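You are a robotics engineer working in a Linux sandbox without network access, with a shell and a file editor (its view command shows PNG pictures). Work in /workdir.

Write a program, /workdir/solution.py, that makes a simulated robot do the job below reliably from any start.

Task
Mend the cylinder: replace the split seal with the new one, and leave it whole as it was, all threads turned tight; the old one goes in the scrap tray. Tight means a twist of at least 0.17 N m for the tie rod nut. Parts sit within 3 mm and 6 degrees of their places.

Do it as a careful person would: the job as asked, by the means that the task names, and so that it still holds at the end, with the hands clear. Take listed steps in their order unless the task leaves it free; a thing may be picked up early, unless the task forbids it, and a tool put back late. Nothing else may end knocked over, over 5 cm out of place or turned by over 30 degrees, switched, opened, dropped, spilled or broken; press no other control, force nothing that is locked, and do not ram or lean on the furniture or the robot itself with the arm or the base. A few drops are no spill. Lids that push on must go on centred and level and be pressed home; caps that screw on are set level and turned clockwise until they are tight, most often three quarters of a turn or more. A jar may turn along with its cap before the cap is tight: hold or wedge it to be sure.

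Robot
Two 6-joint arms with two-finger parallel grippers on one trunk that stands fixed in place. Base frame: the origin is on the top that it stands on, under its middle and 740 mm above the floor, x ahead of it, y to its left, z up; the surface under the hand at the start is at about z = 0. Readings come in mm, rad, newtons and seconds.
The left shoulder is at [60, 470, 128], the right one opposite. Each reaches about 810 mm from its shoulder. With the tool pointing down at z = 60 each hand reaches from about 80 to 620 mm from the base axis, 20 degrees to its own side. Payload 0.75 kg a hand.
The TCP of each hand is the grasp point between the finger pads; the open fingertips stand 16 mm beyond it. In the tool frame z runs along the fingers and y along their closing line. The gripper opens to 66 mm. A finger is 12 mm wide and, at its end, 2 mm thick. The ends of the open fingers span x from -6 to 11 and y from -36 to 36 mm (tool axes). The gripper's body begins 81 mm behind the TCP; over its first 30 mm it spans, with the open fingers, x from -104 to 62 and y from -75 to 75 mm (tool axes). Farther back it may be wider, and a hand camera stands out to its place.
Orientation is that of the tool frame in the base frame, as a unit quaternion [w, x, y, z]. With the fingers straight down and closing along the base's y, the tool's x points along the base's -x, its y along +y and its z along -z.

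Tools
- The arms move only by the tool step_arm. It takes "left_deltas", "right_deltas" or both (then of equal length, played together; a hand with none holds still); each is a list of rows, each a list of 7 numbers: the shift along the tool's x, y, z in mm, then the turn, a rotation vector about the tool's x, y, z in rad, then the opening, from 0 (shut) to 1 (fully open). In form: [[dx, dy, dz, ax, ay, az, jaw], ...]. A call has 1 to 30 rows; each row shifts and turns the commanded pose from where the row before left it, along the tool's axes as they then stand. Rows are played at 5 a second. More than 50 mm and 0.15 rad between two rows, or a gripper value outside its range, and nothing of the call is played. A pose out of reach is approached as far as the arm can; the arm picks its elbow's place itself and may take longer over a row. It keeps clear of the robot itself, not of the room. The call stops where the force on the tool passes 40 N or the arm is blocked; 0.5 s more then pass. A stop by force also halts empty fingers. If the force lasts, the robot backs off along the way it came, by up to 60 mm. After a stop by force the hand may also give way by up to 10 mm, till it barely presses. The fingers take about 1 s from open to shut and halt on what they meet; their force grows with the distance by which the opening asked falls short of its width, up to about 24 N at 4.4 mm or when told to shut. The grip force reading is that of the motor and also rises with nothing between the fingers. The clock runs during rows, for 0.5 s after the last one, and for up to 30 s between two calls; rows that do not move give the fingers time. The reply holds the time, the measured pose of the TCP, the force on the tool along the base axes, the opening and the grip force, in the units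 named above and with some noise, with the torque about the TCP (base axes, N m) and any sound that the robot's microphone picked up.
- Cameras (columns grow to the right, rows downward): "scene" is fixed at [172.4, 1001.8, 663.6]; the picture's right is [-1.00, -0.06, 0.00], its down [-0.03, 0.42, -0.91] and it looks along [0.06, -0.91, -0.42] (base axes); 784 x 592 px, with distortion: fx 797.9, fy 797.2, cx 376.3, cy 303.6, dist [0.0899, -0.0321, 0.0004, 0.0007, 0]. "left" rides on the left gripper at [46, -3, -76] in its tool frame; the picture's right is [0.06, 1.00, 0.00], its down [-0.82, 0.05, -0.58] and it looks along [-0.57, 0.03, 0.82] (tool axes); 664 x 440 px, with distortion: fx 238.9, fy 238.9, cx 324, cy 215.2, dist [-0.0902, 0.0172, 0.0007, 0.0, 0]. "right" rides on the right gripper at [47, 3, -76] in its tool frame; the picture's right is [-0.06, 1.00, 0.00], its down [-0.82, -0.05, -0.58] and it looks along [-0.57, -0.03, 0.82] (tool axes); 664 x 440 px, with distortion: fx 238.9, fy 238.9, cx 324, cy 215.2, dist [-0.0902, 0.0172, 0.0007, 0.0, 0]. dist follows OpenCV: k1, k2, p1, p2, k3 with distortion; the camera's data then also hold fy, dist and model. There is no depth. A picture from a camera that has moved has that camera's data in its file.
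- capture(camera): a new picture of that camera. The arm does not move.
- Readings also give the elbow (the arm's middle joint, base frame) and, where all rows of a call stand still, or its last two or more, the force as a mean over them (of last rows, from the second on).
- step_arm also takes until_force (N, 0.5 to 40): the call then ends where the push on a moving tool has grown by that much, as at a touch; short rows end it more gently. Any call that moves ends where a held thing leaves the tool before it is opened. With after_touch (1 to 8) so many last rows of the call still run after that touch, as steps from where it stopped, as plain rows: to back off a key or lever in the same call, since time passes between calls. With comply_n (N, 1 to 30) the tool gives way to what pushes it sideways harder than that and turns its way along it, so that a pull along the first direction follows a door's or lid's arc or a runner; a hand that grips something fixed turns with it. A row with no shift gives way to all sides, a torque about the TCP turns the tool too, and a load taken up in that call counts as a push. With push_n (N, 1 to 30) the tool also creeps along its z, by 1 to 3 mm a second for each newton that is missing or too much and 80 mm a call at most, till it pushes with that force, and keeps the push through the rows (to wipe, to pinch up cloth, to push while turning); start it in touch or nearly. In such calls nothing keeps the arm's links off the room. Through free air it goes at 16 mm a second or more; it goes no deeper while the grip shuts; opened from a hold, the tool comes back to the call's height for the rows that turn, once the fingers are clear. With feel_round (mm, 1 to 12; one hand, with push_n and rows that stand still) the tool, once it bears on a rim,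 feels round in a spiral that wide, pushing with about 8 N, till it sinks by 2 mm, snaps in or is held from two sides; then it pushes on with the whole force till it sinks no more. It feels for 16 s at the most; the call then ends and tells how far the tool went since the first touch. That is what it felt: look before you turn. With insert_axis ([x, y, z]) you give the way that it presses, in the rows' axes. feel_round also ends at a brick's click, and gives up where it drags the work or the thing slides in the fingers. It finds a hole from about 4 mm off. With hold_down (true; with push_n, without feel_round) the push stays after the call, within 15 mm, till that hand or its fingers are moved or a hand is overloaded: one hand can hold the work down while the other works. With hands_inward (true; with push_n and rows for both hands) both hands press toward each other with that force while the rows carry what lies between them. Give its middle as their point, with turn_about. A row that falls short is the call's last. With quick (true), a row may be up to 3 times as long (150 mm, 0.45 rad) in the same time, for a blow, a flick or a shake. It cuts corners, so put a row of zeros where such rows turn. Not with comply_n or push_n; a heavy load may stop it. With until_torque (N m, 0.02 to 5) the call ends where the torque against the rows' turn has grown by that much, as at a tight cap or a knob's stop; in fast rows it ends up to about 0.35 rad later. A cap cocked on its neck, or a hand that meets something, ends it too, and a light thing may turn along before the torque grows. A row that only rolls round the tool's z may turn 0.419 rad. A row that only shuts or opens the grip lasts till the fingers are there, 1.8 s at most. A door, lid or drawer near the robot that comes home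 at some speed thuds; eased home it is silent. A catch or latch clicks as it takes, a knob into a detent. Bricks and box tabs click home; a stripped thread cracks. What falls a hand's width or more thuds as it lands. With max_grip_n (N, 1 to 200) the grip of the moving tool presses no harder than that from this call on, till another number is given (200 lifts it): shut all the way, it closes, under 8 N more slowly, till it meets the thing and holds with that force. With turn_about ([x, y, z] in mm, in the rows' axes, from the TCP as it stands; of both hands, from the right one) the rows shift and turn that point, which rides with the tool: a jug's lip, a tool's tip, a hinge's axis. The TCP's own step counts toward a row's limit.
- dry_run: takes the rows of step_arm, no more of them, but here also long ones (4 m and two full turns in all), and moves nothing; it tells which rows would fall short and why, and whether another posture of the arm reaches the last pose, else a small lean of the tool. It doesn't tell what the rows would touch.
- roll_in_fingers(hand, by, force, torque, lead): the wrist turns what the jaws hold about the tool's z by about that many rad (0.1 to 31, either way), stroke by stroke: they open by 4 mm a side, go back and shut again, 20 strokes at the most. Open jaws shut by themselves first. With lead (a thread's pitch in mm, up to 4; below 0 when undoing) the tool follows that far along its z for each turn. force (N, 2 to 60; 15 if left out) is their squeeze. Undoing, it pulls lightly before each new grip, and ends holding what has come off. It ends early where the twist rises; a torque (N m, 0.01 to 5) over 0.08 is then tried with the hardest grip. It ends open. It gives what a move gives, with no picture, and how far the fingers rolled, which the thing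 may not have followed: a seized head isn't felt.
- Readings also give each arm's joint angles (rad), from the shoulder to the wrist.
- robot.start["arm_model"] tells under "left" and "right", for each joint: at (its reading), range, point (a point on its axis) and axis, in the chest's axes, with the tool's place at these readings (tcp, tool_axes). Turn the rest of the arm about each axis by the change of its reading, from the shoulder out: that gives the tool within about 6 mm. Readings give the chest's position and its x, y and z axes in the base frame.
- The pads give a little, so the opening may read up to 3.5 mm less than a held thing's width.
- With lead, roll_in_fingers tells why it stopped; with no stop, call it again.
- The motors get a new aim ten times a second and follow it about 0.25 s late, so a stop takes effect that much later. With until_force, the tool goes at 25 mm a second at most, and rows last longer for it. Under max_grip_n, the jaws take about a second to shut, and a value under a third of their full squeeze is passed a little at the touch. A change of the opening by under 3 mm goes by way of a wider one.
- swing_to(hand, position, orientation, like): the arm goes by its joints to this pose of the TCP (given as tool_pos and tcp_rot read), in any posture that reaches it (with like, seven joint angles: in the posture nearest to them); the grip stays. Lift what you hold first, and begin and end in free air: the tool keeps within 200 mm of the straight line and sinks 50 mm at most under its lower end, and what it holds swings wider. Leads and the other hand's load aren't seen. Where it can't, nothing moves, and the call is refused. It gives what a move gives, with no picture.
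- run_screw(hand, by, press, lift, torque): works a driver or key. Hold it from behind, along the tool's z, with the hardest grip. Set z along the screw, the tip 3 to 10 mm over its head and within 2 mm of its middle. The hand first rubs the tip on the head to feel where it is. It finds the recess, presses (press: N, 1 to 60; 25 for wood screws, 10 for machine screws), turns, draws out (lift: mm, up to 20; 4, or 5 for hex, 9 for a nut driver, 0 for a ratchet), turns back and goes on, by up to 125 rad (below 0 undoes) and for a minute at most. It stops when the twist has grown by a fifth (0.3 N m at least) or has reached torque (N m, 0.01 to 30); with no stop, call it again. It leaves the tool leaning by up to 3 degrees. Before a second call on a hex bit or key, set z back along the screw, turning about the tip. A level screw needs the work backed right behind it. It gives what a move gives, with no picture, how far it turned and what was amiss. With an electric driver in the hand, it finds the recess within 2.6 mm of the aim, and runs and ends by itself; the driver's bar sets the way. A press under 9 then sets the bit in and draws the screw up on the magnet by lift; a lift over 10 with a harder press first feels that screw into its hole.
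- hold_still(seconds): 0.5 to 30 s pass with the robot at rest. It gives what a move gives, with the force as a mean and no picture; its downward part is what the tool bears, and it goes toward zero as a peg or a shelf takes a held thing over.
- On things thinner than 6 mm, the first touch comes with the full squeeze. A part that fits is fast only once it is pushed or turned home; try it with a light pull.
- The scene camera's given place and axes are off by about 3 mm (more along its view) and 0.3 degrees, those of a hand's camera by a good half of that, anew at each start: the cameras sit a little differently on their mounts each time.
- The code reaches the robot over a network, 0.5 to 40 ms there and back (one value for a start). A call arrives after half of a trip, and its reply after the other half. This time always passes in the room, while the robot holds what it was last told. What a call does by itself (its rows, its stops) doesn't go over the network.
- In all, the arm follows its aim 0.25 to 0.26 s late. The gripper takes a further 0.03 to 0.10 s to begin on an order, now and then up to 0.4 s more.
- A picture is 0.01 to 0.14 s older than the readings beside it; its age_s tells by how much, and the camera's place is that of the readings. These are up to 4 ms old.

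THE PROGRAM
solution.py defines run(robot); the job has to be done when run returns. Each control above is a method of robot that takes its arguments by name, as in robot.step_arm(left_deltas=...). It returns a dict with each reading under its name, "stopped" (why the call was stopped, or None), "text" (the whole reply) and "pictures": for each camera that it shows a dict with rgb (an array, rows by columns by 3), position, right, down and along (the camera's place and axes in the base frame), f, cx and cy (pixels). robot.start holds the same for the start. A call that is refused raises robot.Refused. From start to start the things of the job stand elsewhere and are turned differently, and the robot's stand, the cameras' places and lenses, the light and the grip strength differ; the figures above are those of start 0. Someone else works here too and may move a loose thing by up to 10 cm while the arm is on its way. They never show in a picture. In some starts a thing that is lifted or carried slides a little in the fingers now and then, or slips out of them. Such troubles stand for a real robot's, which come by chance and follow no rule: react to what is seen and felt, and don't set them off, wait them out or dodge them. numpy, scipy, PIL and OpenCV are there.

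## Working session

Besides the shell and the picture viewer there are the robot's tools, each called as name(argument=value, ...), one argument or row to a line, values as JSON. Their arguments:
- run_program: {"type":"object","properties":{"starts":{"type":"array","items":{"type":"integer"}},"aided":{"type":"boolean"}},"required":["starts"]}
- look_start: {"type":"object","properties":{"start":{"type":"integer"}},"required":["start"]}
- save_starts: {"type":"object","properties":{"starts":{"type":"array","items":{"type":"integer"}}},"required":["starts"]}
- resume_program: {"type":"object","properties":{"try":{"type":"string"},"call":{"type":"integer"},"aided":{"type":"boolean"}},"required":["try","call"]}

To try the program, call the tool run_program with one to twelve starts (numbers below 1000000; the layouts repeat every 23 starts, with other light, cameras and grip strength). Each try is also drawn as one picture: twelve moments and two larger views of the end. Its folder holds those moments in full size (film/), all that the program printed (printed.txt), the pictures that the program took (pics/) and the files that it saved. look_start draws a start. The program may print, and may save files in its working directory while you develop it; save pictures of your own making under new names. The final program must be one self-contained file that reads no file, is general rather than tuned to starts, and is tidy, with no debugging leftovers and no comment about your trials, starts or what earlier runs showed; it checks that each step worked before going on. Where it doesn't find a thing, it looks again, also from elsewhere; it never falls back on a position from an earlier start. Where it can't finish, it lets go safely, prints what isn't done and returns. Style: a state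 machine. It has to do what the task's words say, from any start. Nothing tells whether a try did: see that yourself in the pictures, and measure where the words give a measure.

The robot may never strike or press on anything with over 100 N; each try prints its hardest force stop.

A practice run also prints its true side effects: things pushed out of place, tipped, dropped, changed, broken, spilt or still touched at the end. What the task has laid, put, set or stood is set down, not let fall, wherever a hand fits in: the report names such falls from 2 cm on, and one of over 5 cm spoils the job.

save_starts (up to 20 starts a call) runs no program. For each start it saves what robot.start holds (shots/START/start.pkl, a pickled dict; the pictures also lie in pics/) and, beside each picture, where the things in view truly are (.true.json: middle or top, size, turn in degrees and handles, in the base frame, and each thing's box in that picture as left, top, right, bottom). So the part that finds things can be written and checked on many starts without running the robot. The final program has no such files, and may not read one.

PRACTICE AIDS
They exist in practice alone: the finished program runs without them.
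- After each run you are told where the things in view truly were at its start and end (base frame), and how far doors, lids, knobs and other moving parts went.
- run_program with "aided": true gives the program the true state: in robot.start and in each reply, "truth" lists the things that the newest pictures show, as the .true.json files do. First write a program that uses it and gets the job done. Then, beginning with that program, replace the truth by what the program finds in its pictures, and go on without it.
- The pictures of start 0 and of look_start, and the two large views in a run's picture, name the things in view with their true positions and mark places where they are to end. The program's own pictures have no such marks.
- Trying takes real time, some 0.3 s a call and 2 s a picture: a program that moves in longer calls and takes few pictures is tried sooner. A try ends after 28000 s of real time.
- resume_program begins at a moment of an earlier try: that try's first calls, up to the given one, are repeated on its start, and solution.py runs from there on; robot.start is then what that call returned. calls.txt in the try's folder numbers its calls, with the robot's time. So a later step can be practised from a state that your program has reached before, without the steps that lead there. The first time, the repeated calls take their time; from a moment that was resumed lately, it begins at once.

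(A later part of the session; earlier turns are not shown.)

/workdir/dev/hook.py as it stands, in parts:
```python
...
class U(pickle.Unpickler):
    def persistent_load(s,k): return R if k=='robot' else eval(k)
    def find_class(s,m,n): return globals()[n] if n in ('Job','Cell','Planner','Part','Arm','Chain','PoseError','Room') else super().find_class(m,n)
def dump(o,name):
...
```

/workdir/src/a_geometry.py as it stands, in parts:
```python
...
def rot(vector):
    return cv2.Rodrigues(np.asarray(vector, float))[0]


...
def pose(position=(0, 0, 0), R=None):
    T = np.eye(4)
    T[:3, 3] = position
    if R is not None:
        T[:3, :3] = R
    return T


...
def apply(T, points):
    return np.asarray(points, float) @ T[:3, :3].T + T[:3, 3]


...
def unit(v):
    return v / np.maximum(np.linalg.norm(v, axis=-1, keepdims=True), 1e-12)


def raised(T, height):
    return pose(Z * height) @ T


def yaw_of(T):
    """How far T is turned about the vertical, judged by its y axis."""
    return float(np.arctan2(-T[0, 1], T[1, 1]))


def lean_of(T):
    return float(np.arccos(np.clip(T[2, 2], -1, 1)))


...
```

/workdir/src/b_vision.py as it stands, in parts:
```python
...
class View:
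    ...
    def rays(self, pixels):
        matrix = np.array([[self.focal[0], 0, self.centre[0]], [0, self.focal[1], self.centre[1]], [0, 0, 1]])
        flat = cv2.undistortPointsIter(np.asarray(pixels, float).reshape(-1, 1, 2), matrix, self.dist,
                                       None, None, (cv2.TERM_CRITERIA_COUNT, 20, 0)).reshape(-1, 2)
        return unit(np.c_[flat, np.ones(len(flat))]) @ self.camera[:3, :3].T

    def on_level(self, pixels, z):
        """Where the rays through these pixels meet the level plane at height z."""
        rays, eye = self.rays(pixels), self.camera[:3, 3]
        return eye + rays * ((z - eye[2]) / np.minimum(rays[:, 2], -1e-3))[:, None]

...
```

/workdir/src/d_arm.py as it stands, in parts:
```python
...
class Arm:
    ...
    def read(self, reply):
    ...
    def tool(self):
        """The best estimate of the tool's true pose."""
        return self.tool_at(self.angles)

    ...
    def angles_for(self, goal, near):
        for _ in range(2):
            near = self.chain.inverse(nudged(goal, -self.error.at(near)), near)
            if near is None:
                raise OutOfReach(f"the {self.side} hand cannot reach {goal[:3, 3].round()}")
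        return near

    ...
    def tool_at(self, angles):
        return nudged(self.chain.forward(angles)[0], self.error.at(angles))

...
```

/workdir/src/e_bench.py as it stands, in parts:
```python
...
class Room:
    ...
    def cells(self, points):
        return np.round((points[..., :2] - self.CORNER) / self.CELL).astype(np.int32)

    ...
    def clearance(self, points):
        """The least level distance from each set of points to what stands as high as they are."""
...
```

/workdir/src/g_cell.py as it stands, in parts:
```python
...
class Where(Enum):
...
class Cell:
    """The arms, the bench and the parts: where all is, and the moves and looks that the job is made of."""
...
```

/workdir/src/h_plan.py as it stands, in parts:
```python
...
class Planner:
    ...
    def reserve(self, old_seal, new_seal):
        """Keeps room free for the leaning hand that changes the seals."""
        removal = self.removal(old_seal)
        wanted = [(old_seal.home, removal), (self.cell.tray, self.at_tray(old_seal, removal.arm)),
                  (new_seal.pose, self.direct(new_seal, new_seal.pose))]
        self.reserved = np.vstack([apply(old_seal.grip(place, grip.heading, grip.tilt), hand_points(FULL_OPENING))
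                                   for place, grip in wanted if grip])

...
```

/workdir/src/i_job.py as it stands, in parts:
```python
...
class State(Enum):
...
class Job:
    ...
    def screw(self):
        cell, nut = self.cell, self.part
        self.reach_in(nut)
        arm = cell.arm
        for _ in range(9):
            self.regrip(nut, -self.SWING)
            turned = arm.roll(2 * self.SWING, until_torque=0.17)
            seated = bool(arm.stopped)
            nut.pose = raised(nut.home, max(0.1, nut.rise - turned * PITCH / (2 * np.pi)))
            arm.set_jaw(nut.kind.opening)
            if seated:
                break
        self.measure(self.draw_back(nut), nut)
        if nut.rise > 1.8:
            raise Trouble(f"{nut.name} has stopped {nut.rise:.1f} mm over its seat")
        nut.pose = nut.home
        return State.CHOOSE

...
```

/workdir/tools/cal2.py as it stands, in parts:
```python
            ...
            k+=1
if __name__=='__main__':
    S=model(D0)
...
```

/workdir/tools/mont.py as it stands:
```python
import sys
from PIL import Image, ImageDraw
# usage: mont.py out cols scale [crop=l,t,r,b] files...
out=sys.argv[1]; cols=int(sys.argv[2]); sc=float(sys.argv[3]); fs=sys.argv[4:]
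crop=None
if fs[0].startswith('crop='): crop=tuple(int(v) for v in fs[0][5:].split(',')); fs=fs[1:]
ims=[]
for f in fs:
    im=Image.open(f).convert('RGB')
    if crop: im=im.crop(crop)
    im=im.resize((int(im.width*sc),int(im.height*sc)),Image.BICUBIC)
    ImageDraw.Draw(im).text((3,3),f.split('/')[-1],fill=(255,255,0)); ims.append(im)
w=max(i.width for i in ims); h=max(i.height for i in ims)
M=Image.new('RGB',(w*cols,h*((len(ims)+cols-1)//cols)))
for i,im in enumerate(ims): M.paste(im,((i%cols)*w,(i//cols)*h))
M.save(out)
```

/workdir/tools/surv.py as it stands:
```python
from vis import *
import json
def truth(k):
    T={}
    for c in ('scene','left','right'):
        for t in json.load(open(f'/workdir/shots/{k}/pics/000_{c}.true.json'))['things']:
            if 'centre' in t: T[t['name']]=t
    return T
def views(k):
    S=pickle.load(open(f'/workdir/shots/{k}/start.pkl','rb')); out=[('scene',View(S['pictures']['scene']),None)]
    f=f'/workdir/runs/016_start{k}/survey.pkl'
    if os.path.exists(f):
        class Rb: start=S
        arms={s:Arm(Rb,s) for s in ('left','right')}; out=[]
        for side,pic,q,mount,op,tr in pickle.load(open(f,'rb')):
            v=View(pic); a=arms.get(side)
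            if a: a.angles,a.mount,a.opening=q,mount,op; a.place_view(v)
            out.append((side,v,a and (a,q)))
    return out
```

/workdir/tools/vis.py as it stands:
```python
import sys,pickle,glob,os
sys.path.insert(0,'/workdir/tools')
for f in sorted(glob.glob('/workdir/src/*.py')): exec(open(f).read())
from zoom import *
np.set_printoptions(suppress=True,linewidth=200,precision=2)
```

```bash
cd /workdir; for k in 24 25 26 27 28 29 30 31 32 33 34; do echo "$k: $(grep -h 'cylinder\|standing\|tray\|PRINT\|END' runs/018_start$k/log.txt | sed 's/  */ /g; s/\[0.0, [0-9.]*\], //; s/\[22.0, 174.0\], //' | tr '\n' '|' | cut -c1-330)"; done; grep -h sight runs/018_start*/log.txt | awk '{print $4}' | sort | head -4
```

```text
24:  cylinder [ 246.7 -104.2 0. ] -0.005133635132047134 [([243.0, -100.0], -90.0, 0)]| standing new seal True 0.98/61 [ 131.3 -213.5 -0. -0. 0. ] [([132.0, -213.0], 105.0, 0)] None| tray True [ 243. -392. 0. -90. 0.] []|END 17 39.7 54.029714403|
25:  cylinder [ 235.2 -100.3 0. ] -0.030262733818926905 [([243.0, -100.0], -90.0, 0)]| standing new seal True 0.76/83 [182.6 9.8 0.4 0. 0. ] [([183.0, 10.0], 108.0, 0)] None| tray True [ 207. -348. 0. -45. 0.] []|END 17 39.0 53.067858483|
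26:  cylinder [241.8 -2. 0. ] -0.011464995961761391 [([243.0, 0.0], -90.0, 0)]| standing new seal True 0.89/98 [ 75.8 -81.3 0.2 0. 0. ] [([76.0, -81.0], 63.0, 0)] None| tray True [ 247. -292. 0. -90. 0.] [([243.0, -290.0], -90.0, 0)]|END 17 38.7 54.129396152|
27:  cylinder [237.5 3.4 0. ] -0.06360448221035557 [([243.0, 0.0], -90.0, 0)]| standing new seal True 0.90/97 [ 310.4 -159. -0.1 -0. 0. ] [([311.0, -159.0], 177.0, 0)] None| tray True [ 179. -188. 0. 5. 0.] [([180.0, -187.0], 7.0, 0)]|END 17 38.7 54.183828876|
28:  cylinder [ 248.8 -100.6 0. ] -0.011728891773568947 [([243.0, -100.0], -90.0, 0)]| standing new seal True 0.83/58 [356.8 -78. -0.2 -0. 0. ] [([356.0, -78.0], -105.0, 0)] None| tray True [ 231. -348. 0. 25. 0.] []|END 17 38.5 52.990433021|
29:  cylinder [ 237.6 -102.4 0. ] -0.160183708192637 [([243.0, -100.0], -90.0, 0)]| standing new seal True 0.72/50 [ 74.2 -133.3 0.1 -0. 0. ] [([76.0, -134.0], -179.0, 0)] None| tray True [ 211. -292. 0. -10. 0.] []|END 17 38.3 52.651894994|
30:  cylinder [ 243.8 -105.7 0. ] -0.11676358911550558 [([243.0, -100.0], -90.0, 0)]| standing new seal True 0.86/87 [134.6 -40.1 -0.1 -0. 0. ] [([135.0, -40.0], 106.0, 0)] None| tray True [ 203. -312. 0. 60. 0.] []|END 17 38.5 52.711216277|
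31:  cylinder [ 246.5 -102.2 0. ] 0.16160259902804733 [([243.0, -100.0], -90.0, 0)]| standing new seal True 0.92/78 [ 102.1 -105.6 -0.1 -0. 0. ] [([103.0, -105.0], -154.0, 0)] None| tray True [ 247. -392. 0. -90. 0.] []|END 17 38.1 53.335645848|
32:  cylinder [ 248.4 -101.3 0. ] 0.2299131143336985 [([243.0, -100.0], -90.0, 0)]| standing new seal True 0.97/73 [ 58.6 -147.8 0.1 -0. 0. ] [([59.0, -147.0], -18.0, 0)] None| tray True [ 243. -392. 0. -90. 0.] []|END 17 37.6 52.823571465|
33:  cylinder [246.7 -1.6 0. ] -0.019560912311634423 [([243.0, 0.0], -90.0, 0)]| standing new seal True 0.76/83 [ 130.7 -129.3 0.2 0. 0. ] [([132.0, -129.0], -86.0, 0)] None| tray True [ 243. -292. 0. -90. 0.] []|END 17 38.1 54.023515925|
34:  cylinder [252.7 2. 0. ] 0.24374846431388547 [([243.0, 0.0], -90.0, 0)]| standing new seal True 0.75/116 [108.2 -55.4 0.4 -0. 0. ] [([108.0, -55.0], -174.0, 0)] None| tray True [ 287. -148. 0. -90. 0.] [([286.0, -146.0], 92.0, 0)]|END 17 37.7 53.502408095|
0.67/343
0.69/308
0.71/308
0.71/308
```

```bash
cd /workdir; cat > tools/mock.py <<'E'
"""Kinematic mock: runs the state machine from survey checkpoints without vision or physics."""
import sys,glob,pickle,gzip,time,os
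os.environ['OMP_NUM_THREADS']=os.environ['OPENBLAS_NUM_THREADS']='1'
for f in sorted(glob.glob('/workdir/src/*.py')): exec(compile(open(f).read(),f,'exec'))
cv2.setNumThreads(1)
np.set_printoptions(suppress=True,linewidth=200,precision=2)
class Rb:
    class Refused(Exception): pass
class U(pickle.Unpickler):
    def persistent_load(s,k): return Rb if k=='robot' else eval(k)
    def find_class(s,m,n): return globals()[n] if n in ('Job','Cell','Planner','Part','Arm','Chain','PoseError','Room') else super().find_class(m,n)
def undump(name): return U(gzip.open(name,'rb')).load()
class G: job=None; rng=None; mover=0; notes=[]; worst=99; paths=[]; out=[]
def links(arm,q):
    c=arm.chain; T=np.eye(4); P=[]
    for axis,point,turn in zip(c.axes,c.points,q-c.rest):
        P.append(apply(T,point)); R=rot(axis*turn); T=T@pose(point-R@point,R)
    return np.array(P)
def play(s,path,touching=False,**o):
    room=G.job.cell.room()
    for q in path:
        P=links(s,q); pts=np.linspace(P[2],P[4],12)-Z*35; g=room.clearance(pts)-30
        if g<G.worst: G.worst=g; G.where=(s.side,s.tool_at(q)[:3,3].round(),G.state)
        G.elbow=min(G.elbow,q[2])
    s.angles=path[-1]
Arm.play=play; Arm.relax=lambda s,g=None:None
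def set_jaw(s,w,**o):
    s.jaw=min(w,66); s.opening=s.jaw if w else G.job.part.kind.width
Arm.set_jaw=set_jaw
def roll(s,a,pause=0,**o):
    s.angles=s.angles+np.r_[0,0,0,0,0,a*s.sense]; s.stopped=None; s.moment=np.array([0,0,.32])
    if o.get('until_torque') and G.job.part.rise<1.2: s.stopped='torque'
    return abs(a)
Arm.roll=roll
def settle(s,goal,*a,**k): s.angles=s.angles_for(goal,s.angles); return True
Arm.settle=settle
Cell.sight=lambda s,*a,**k:None
Cell.tray_is_there=lambda *a:True; Cell.see_in_tray=lambda *a:True
Cell.see_mounted=lambda s,v,p,rise,*a:raised(p.home,rise)
def see_standing(s,views,part,reach):
    part.where=Where.ON_BENCH
    if G.state=='FETCH' and G.mover and G.rng.random()<.25:
        G.mover-=1; room=s.room(part); r=np.linalg.norm(part.kind.corners,axis=1).max()
        for _ in range(50):
            T=pose([*(unit(G.rng.normal(size=2))*G.rng.uniform(40,100)),0])@part.pose
            if room.clearance(T[None,:3,3])>r+12 and T[0,3]>40: part.pose=T; G.out.append(f'moved {part.name} {T[:2,3].round()}'); break
    return True
Cell.see_standing=see_standing
_step=Job.step
def step(job,state):
    G.state=state.name; new=_step(job,state); c=job.cell
    if state.name in ('PARK','SCRAP','FETCH','GRIP','FIT') and (G.verbose or job.part.kind.tilt>.5): G.out.append(f'{state.name} {job.part.name} {c.arm.side[0]} {c.arm.tool[:2,3].round()} h{np.degrees(yaw_of(c.arm.tool)):.0f} t{np.pi-lean_of(c.arm.tool):.1f}'+(f' q{c.arm.angles}' if G.verbose else ''))
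    G.steps+=1; return new
Job.step=step
def print(*a): G.notes.append(' '.join(map(str,a)))
import builtins; say=builtins.print
def load(k):
    return undump(glob.glob(f'/workdir/runs/018_start{k}/surveyed.pkl')[0] if k!=0 else '/workdir/runs/017_start0/state17.pkl')[0]
def trial(k,seed=None,verbose=False,mover=0):
    job=G.job=load(k); G.rng=rng=np.random.default_rng(seed); G.notes=[]; G.out=[]; G.worst=99; G.where=None; G.elbow=9; G.steps=0; G.verbose=verbose; G.mover=mover; c=job.cell
    fresh=Job.__new__(Job); G.state='SURVEY'
    if seed is not None:
        job.new_seal.where=Where.SCRAPPED; c.tray=None; room=c.room()
        while True:
            a=rng.uniform(-2.2,-.9); T=pose(c.cylinder[:3,3]+rng.uniform(140,300)*np.array([np.cos(a),np.sin(a),0]),rot(Z*rng.uniform(0,3.14)))
            if room.clearance(apply(T,np.mgrid[-66:67:11,-56:57:14,0:1].reshape(3,-1).T))>6: break
        c.tray=T; room=c.room()
        while True:
            a=rng.uniform(0,6.28); T=pose(c.cylinder[:3,3]+rng.uniform(100,200)*np.array([np.cos(a),np.sin(a),0]))
            if room.clearance(T[None,:3,3])>36 and T[0,3]>50: break
        job.new_seal.pose=T; job.new_seal.where=Where.ON_BENCH
    head=f'{k}/{seed} cyl {c.cylinder[:2,3].round()} tray {c.tray[:2,3].round()} seal {job.new_seal.pose[:2,3].round()}'
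    t=time.process_time()
    job.planner.reserve(job.old_seal,job.new_seal); state=State.CHOOSE
    for _ in range(job.STEPS):
        state=job.step(state)
        if state is State.DONE: break
    ok=len(G.notes)==1 and G.notes[0].startswith('The cyl')
    say('OK ' if ok else 'BAD',head,'steps',G.steps,'link %.0f'%G.worst,G.where if G.worst<15 else '','elbow %.2f'%G.elbow,'cpu %.0f'%(time.process_time()-t),flush=True)
    if not ok: say('   ',[n[:90] for n in G.notes[:2]+G.notes[-1:]])
    if verbose: say('\n'.join(G.out))
    elif not ok or G.steps>73: say('   ','; '.join(G.out[:12]))
    return job
def draw(job,name,extra=()):
    r=job.cell.room(); im=cv2.applyColorMap(np.uint8(np.sqrt(r.heights/440)*255),cv2.COLORMAP_JET); im[r.heights==0]=255
    for p in extra:
        i,j=r.cells(p).T; im[i.clip(0,219),j.clip(0,359)]=0
    return cv2.putText(im[::-1,::-1].copy(),name,(5,15),0,.5,(255,255,255))
ALL=[0,*range(24,35)]
if __name__=='__main__':
    for a in sys.argv[1:]:
        k,*s=a.split('/'); v=k.endswith('v'); trial(int(k.rstrip('v')),int(s[0]) if s else None,v,int(s[1]) if len(s)>1 else 0)
E
cd tools; python3 - <<'E'
from mock import *
ims=[draw(load(k),str(k),[load(k).planner.reserved]) for k in ALL]
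cv2.imwrite('/workdir/v/a.png',np.vstack([np.hstack(ims[i:i+4]) for i in (0,4,8)]))
E
(python3 mock.py 0 24 25 26 27 28 > ../v/m1.txt 2>&1 &  python3 mock.py 29 30 31 32 33 34 > ../v/m2.txt 2>&1; wait); cat ../v/m1.txt ../v/m2.txt | cut -c1-420
```

```text
BAD 0/None cyl [243.   0.] tray [ 263. -176.] seal [121. -71.] steps 51 link 53  elbow 0.74 cpu 74
    ['scrap: the left hand has no free way to [ 261. -174.   71.]', 'scrap: the left hand has no free way to [ 261. -174.   71.]', 'Not done: split seal (fetch), new seal (fetch), barrel (fetch), head (fetch), nut 1 (fetch']
    GRIP split seal l [247.   5.] h-135 t1.0; SCRAP split seal l [247.   5.] h-135 t1.0; SCRAP split seal l [247.   5.] h-135 t1.0; SCRAP split seal l [247.   5.] h-135 t1.0; SCRAP split seal l [247.   5.] h-135 t1.0; SCRAP split seal l [247.   5.] h-135 t1.0; SCRAP split seal l [247.   5.] h-135 t1.0; SCRAP split seal l [247.   5.] h-135 t1.0; SCRAP split seal l [247.   5.] h-135 t1.0
BAD 24/None cyl [ 247. -104.] tray [ 247. -396.] seal [ 135. -218.] steps 35 link 71  elbow 1.19 cpu 73
    ['park: the right hand has no free way to [  60. -170.   45.]', 'park: the right hand has no free way to [  60. -170.   45.]', 'Not done: nut 4 (unscrew), head (grip), barrel (grip), split seal (grip), new seal (fetch)']
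    
BAD 25/None cyl [ 235. -100.] tray [ 199. -348.] seal [175.   9.] steps 37 link 70  elbow 1.08 cpu 23
    ['unscrew: neither hand can get at the nut 4', 'unscrew: neither hand can get at the nut 4', 'Not done: nut 4 (unscrew), head (grip), barrel (grip), split seal (grip), new seal (fetch)']
    
BAD 26/None cyl [242.  -2.] tray [ 246. -294.] seal [ 75. -83.] steps 89 link 61  elbow 0.78 cpu 82
    ['tighten: the twist on nut 1 has only reached 0.32 N m', 'tighten: the twist on nut 1 has only reached 0.32 N m', 'Not done: nut 1 (tighten), nut 2 (tighten), nut 3 (tighten), nut 4 (tighten)']
    GRIP split seal r [246.  -6.] h135 t1.0; SCRAP split seal r [ 244. -292.] h-45 t0.6; FETCH new seal r [ 79. -88.] h135 t1.0; FIT new seal r [271. -31.] h135 t1.0
BAD 27/None cyl [237.   3.] tray [ 173. -185.] seal [ 305. -156.] steps 51 link 66  elbow 0.65 cpu 65
    ['scrap: the left hand has no free way to [ 173. -183.   71.]', 'scrap: the left hand has no free way to [ 173. -183.   71.]', 'Not done: split seal (fetch), new seal (fetch), barrel (fetch), head (fetch), nut 1 (fetch']
    GRIP split seal l [233.   8.] h-45 t1.0; SCRAP split seal l [233.   8.] h-45 t1.0; SCRAP split seal l [233.   8.] h-45 t1.0; SCRAP split seal l [233.   8.] h-45 t1.0; SCRAP split seal l [233.   8.] h-45 t1.0; SCRAP split seal l [233.   8.] h-45 t1.0; SCRAP split seal l [233.   8.] h-45 t1.0; SCRAP split seal l [233.   8.] h-45 t1.0; SCRAP split seal l [233.   8.] h-45 t1.0
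BAD 28/None cyl [ 249. -101.] tray [ 237. -349.] seal [363. -79.] steps 39 link 14 ('right', array([ 120., -185.,   15.]), 'PARK') elbow 1.19 cpu 78
    ['park: the right hand has no free way to [  60. -155.   45.]', 'park: the right hand has no free way to [  60. -155.   45.]', 'Not done: head (grip), barrel (grip), split seal (grip), new seal (fetch), nut 1 (fetch), ']
    
BAD 29/None cyl [ 238. -102.] tray [ 206. -294.] seal [  69. -136.] steps 55 link -4 ('right', array([ 231., -109.,   95.]), 'GRIP') elbow 1.21 cpu 110
    ['park: the right hand has no free way to [138.  41.  44.]', 'park: the right hand has no free way to [138.  41.  44.]', 'Not done: new seal (lift), barrel (fetch), head (fetch), nut 1 (fetch), nut 2 (fetch), nut']
    GRIP split seal r [ 233. -107.] h45 t1.0; SCRAP split seal r [ 204. -293.] h-45 t0.6; FETCH new seal r [  71. -139.] h-60 t0.0; PARK new seal r [  71. -139.] h-60 t0.0; PARK new seal r [  71. -139.] h-60 t0.0; PARK new seal r [  71. -139.] h-60 t0.0; PARK new seal r [  71. -139.] h-60 t0.0; PARK new seal r [  71. -139.] h-60 t0.0; PARK new seal r [  71. -139.] h-60 t0.0; PARK new seal r [  71. -139.] h-60 t0.0; P
BAD 30/None cyl [ 244. -106.] tray [ 204. -318.] seal [135. -46.] steps 25 link 99  elbow 1.78 cpu 6
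    ['unscrew: neither hand can get at the nut 1', 'unscrew: neither hand can get at the nut 1', 'Not done: nut 1 (unscrew), nut 2 (unscrew), nut 3 (unscrew), nut 4 (unscrew), head (grip),']
    
BAD 31/None cyl [ 246. -102.] tray [ 250. -394.] seal [ 106. -108.] steps 89 link 0 ('right', array([ 107., -114.,   86.]), 'FETCH') elbow 1.22 cpu 83
    ['tighten: the twist on nut 1 has only reached 0.32 N m', 'tighten: the twist on nut 1 has only reached 0.32 N m', 'Not done: nut 1 (tighten), nut 2 (tighten), nut 3 (tighten), nut 4 (tighten)']
    GRIP split seal r [ 251. -107.] h135 t1.0; SCRAP split seal r [ 250. -392.] h-75 t0.6; FETCH new seal r [ 107. -114.] h105 t1.0; FIT new seal r [ 276. -131.] h135 t1.0
BAD 32/None cyl [ 248. -101.] tray [ 248. -393.] seal [  64. -149.] steps 89 link -18 ('right', array([  67., -155.,   87.]), 'FETCH') elbow 1.17 cpu 80
    ['tighten: the twist on nut 1 has only reached 0.32 N m', 'tighten: the twist on nut 1 has only reached 0.32 N m', 'Not done: nut 1 (tighten), nut 2 (tighten), nut 3 (tighten), nut 4 (tighten)']
    GRIP split seal r [ 244. -106.] h45 t1.0; SCRAP split seal r [ 249. -395.] h105 t0.6; FETCH new seal r [  67. -155.] h120 t1.0; FIT new seal r [ 219. -131.] h45 t1.0
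BAD 33/None cyl [247.  -2.] tray [ 247. -294.] seal [ 134. -131.] steps 47 link 87  elbow 0.77 cpu 59
    ['park: the left hand has no free way to [ 62. 144.  97.]', 'park: the left hand has no free way to [ 62. 144.  97.]', 'Not done: split seal (grip), new seal (fetch), barrel (lift), head (fetch), nut 1 (fetch),']
    
BAD 34/None cyl [253.   2.] tray [ 297. -146.] seal [118. -53.] steps 89 link 20  elbow 0.78 cpu 79
    ['tighten: the twist on nut 1 has only reached 0.32 N m', 'tighten: the twist on nut 1 has only reached 0.32 N m', 'Not done: nut 1 (tighten), nut 2 (tighten), nut 3 (tighten), nut 4 (tighten)']
    GRIP split seal r [257.  -2.] h135 t1.0; SCRAP split seal r [ 299. -147.] h165 t0.6; FETCH new seal r [120. -59.] h105 t1.0; FIT new seal r [282. -27.] h135 t1.0
```

View /workdir/v/a.png

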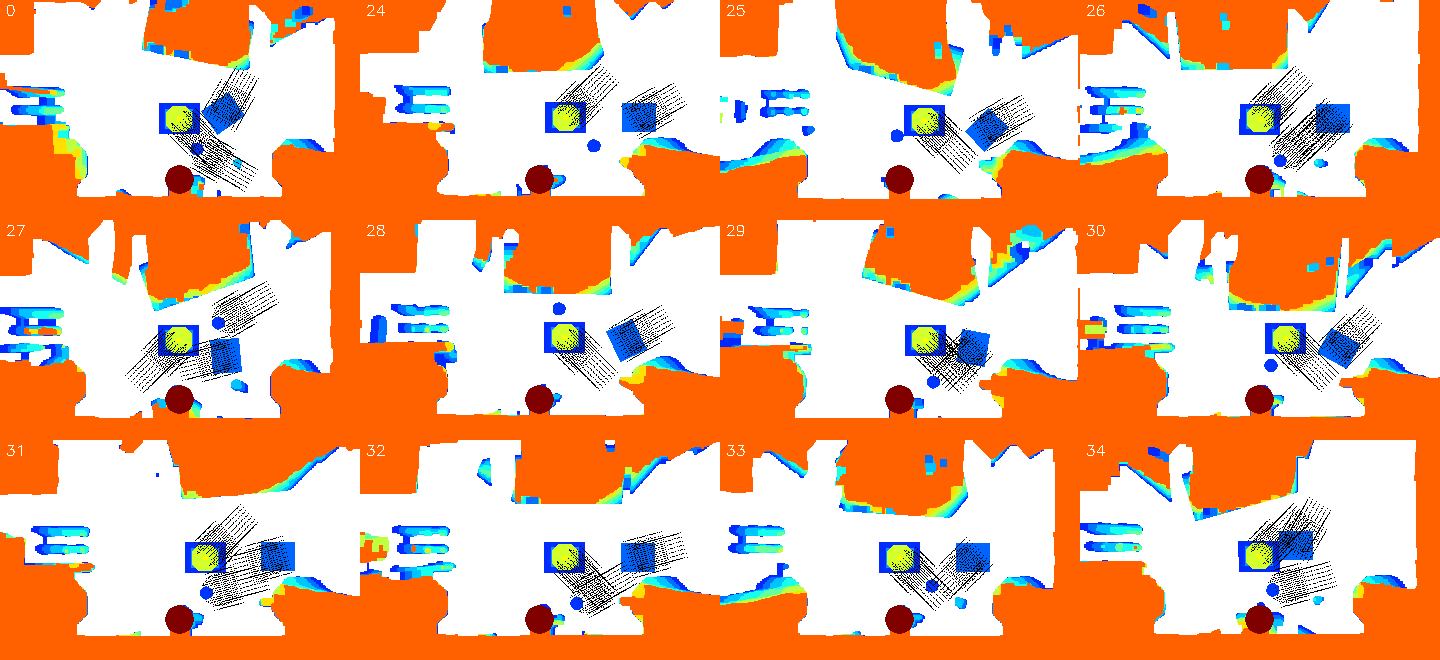

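```bash
cd /workdir/tools; python3 - <<'E'
from surv import *
for k in (0,3,4,10,11): print(k,truth(k)['leaflet'])
V=views(0); v=V[0][1]
# scene view: intersect rays with vertical planes
def on_plane(v,px,n,d):
    r=v.rays(np.array(px,float)); e=v.camera[:3,3]; return e+r*((d-e@n)/(r@n))[:,None]
print(on_plane(v,[(722,20),(650,180),(600,300),(565,375),(550,395),(548,455),(572,430),(735,20),(708,20)],Y,0))
print(v.on_level([(155,487),(275,330),(28,467)],0))
E
python3 mont.py ../v/a.png 2 0.9 ../runs/018_start25/pics/*scene.png ../runs/018_start30/pics/*scene.png 2>&1 | tail -1; ls ../runs/018_start25/pics | tr '\n' ' '
```

```text
0 {'name': 'leaflet', 'centre': [571.0, -73.0, 133.0], 'size': [420.0, 193.0, 265.0], 'yaw': -101.0, 'tilt': 0, 'foot_top_z': [0.0, 265.0], 'box': [227, 209, 508, 400]}
3 {'name': 'leaflet', 'centre': [537.0, 103.0, 133.0], 'size': [420.0, 193.0, 265.0], 'yaw': -89.0, 'tilt': 0, 'foot_top_z': [0.0, 265.0], 'box': [375, 143, 663, 383]}
4 {'name': 'leaflet', 'centre': [517.0, -71.0, 133.0], 'size': [420.0, 193.0, 265.0], 'yaw': -70.0, 'tilt': 0, 'foot_top_z': [0.0, 265.0], 'box': [267, 127, 589, 404]}
10 {'name': 'leaflet', 'centre': [510.0, 6.0, 133.0], 'size': [420.0, 193.0, 265.0], 'yaw': -93.0, 'tilt': 0, 'foot_top_z': [0.0, 265.0], 'box': [330, 164, 636, 385]}
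11 {'name': 'leaflet', 'centre': [531.0, 74.0, 133.0], 'size': [420.0, 193.0, 265.0], 'yaw': -74.0, 'tilt': 0, 'foot_top_z': [0.0, 265.0], 'box': [324, 149, 572, 380]}
[[-159.78   -0.    570.38]
 [-108.9     0.    384.01]
 [ -67.6     0.    218.04]
 [ -32.67    0.    100.88]
 [ -14.79    0.     67.42]
 [ -20.51    0.    -35.15]
 [ -51.01    0.     10.02]
 [-173.9    -0.    570.19]
 [-144.52    0.    570.58]]
[[ 517.35  153.83    0.  ]
 [ 442.2  -315.85    0.  ]
 [ 702.57  118.31    0.  ]]
000_left.json 000_left.png 000_right.json 000_right.png 000_scene.json 000_scene.png 004_scene.json 004_scene.png 007_left.json 007_left.png 009_left.json 009_left.png 012_left.json 012_left.png 016_right.json 016_right.png 018_right.json 018_right.png 021_right.json 021_right.png 
```

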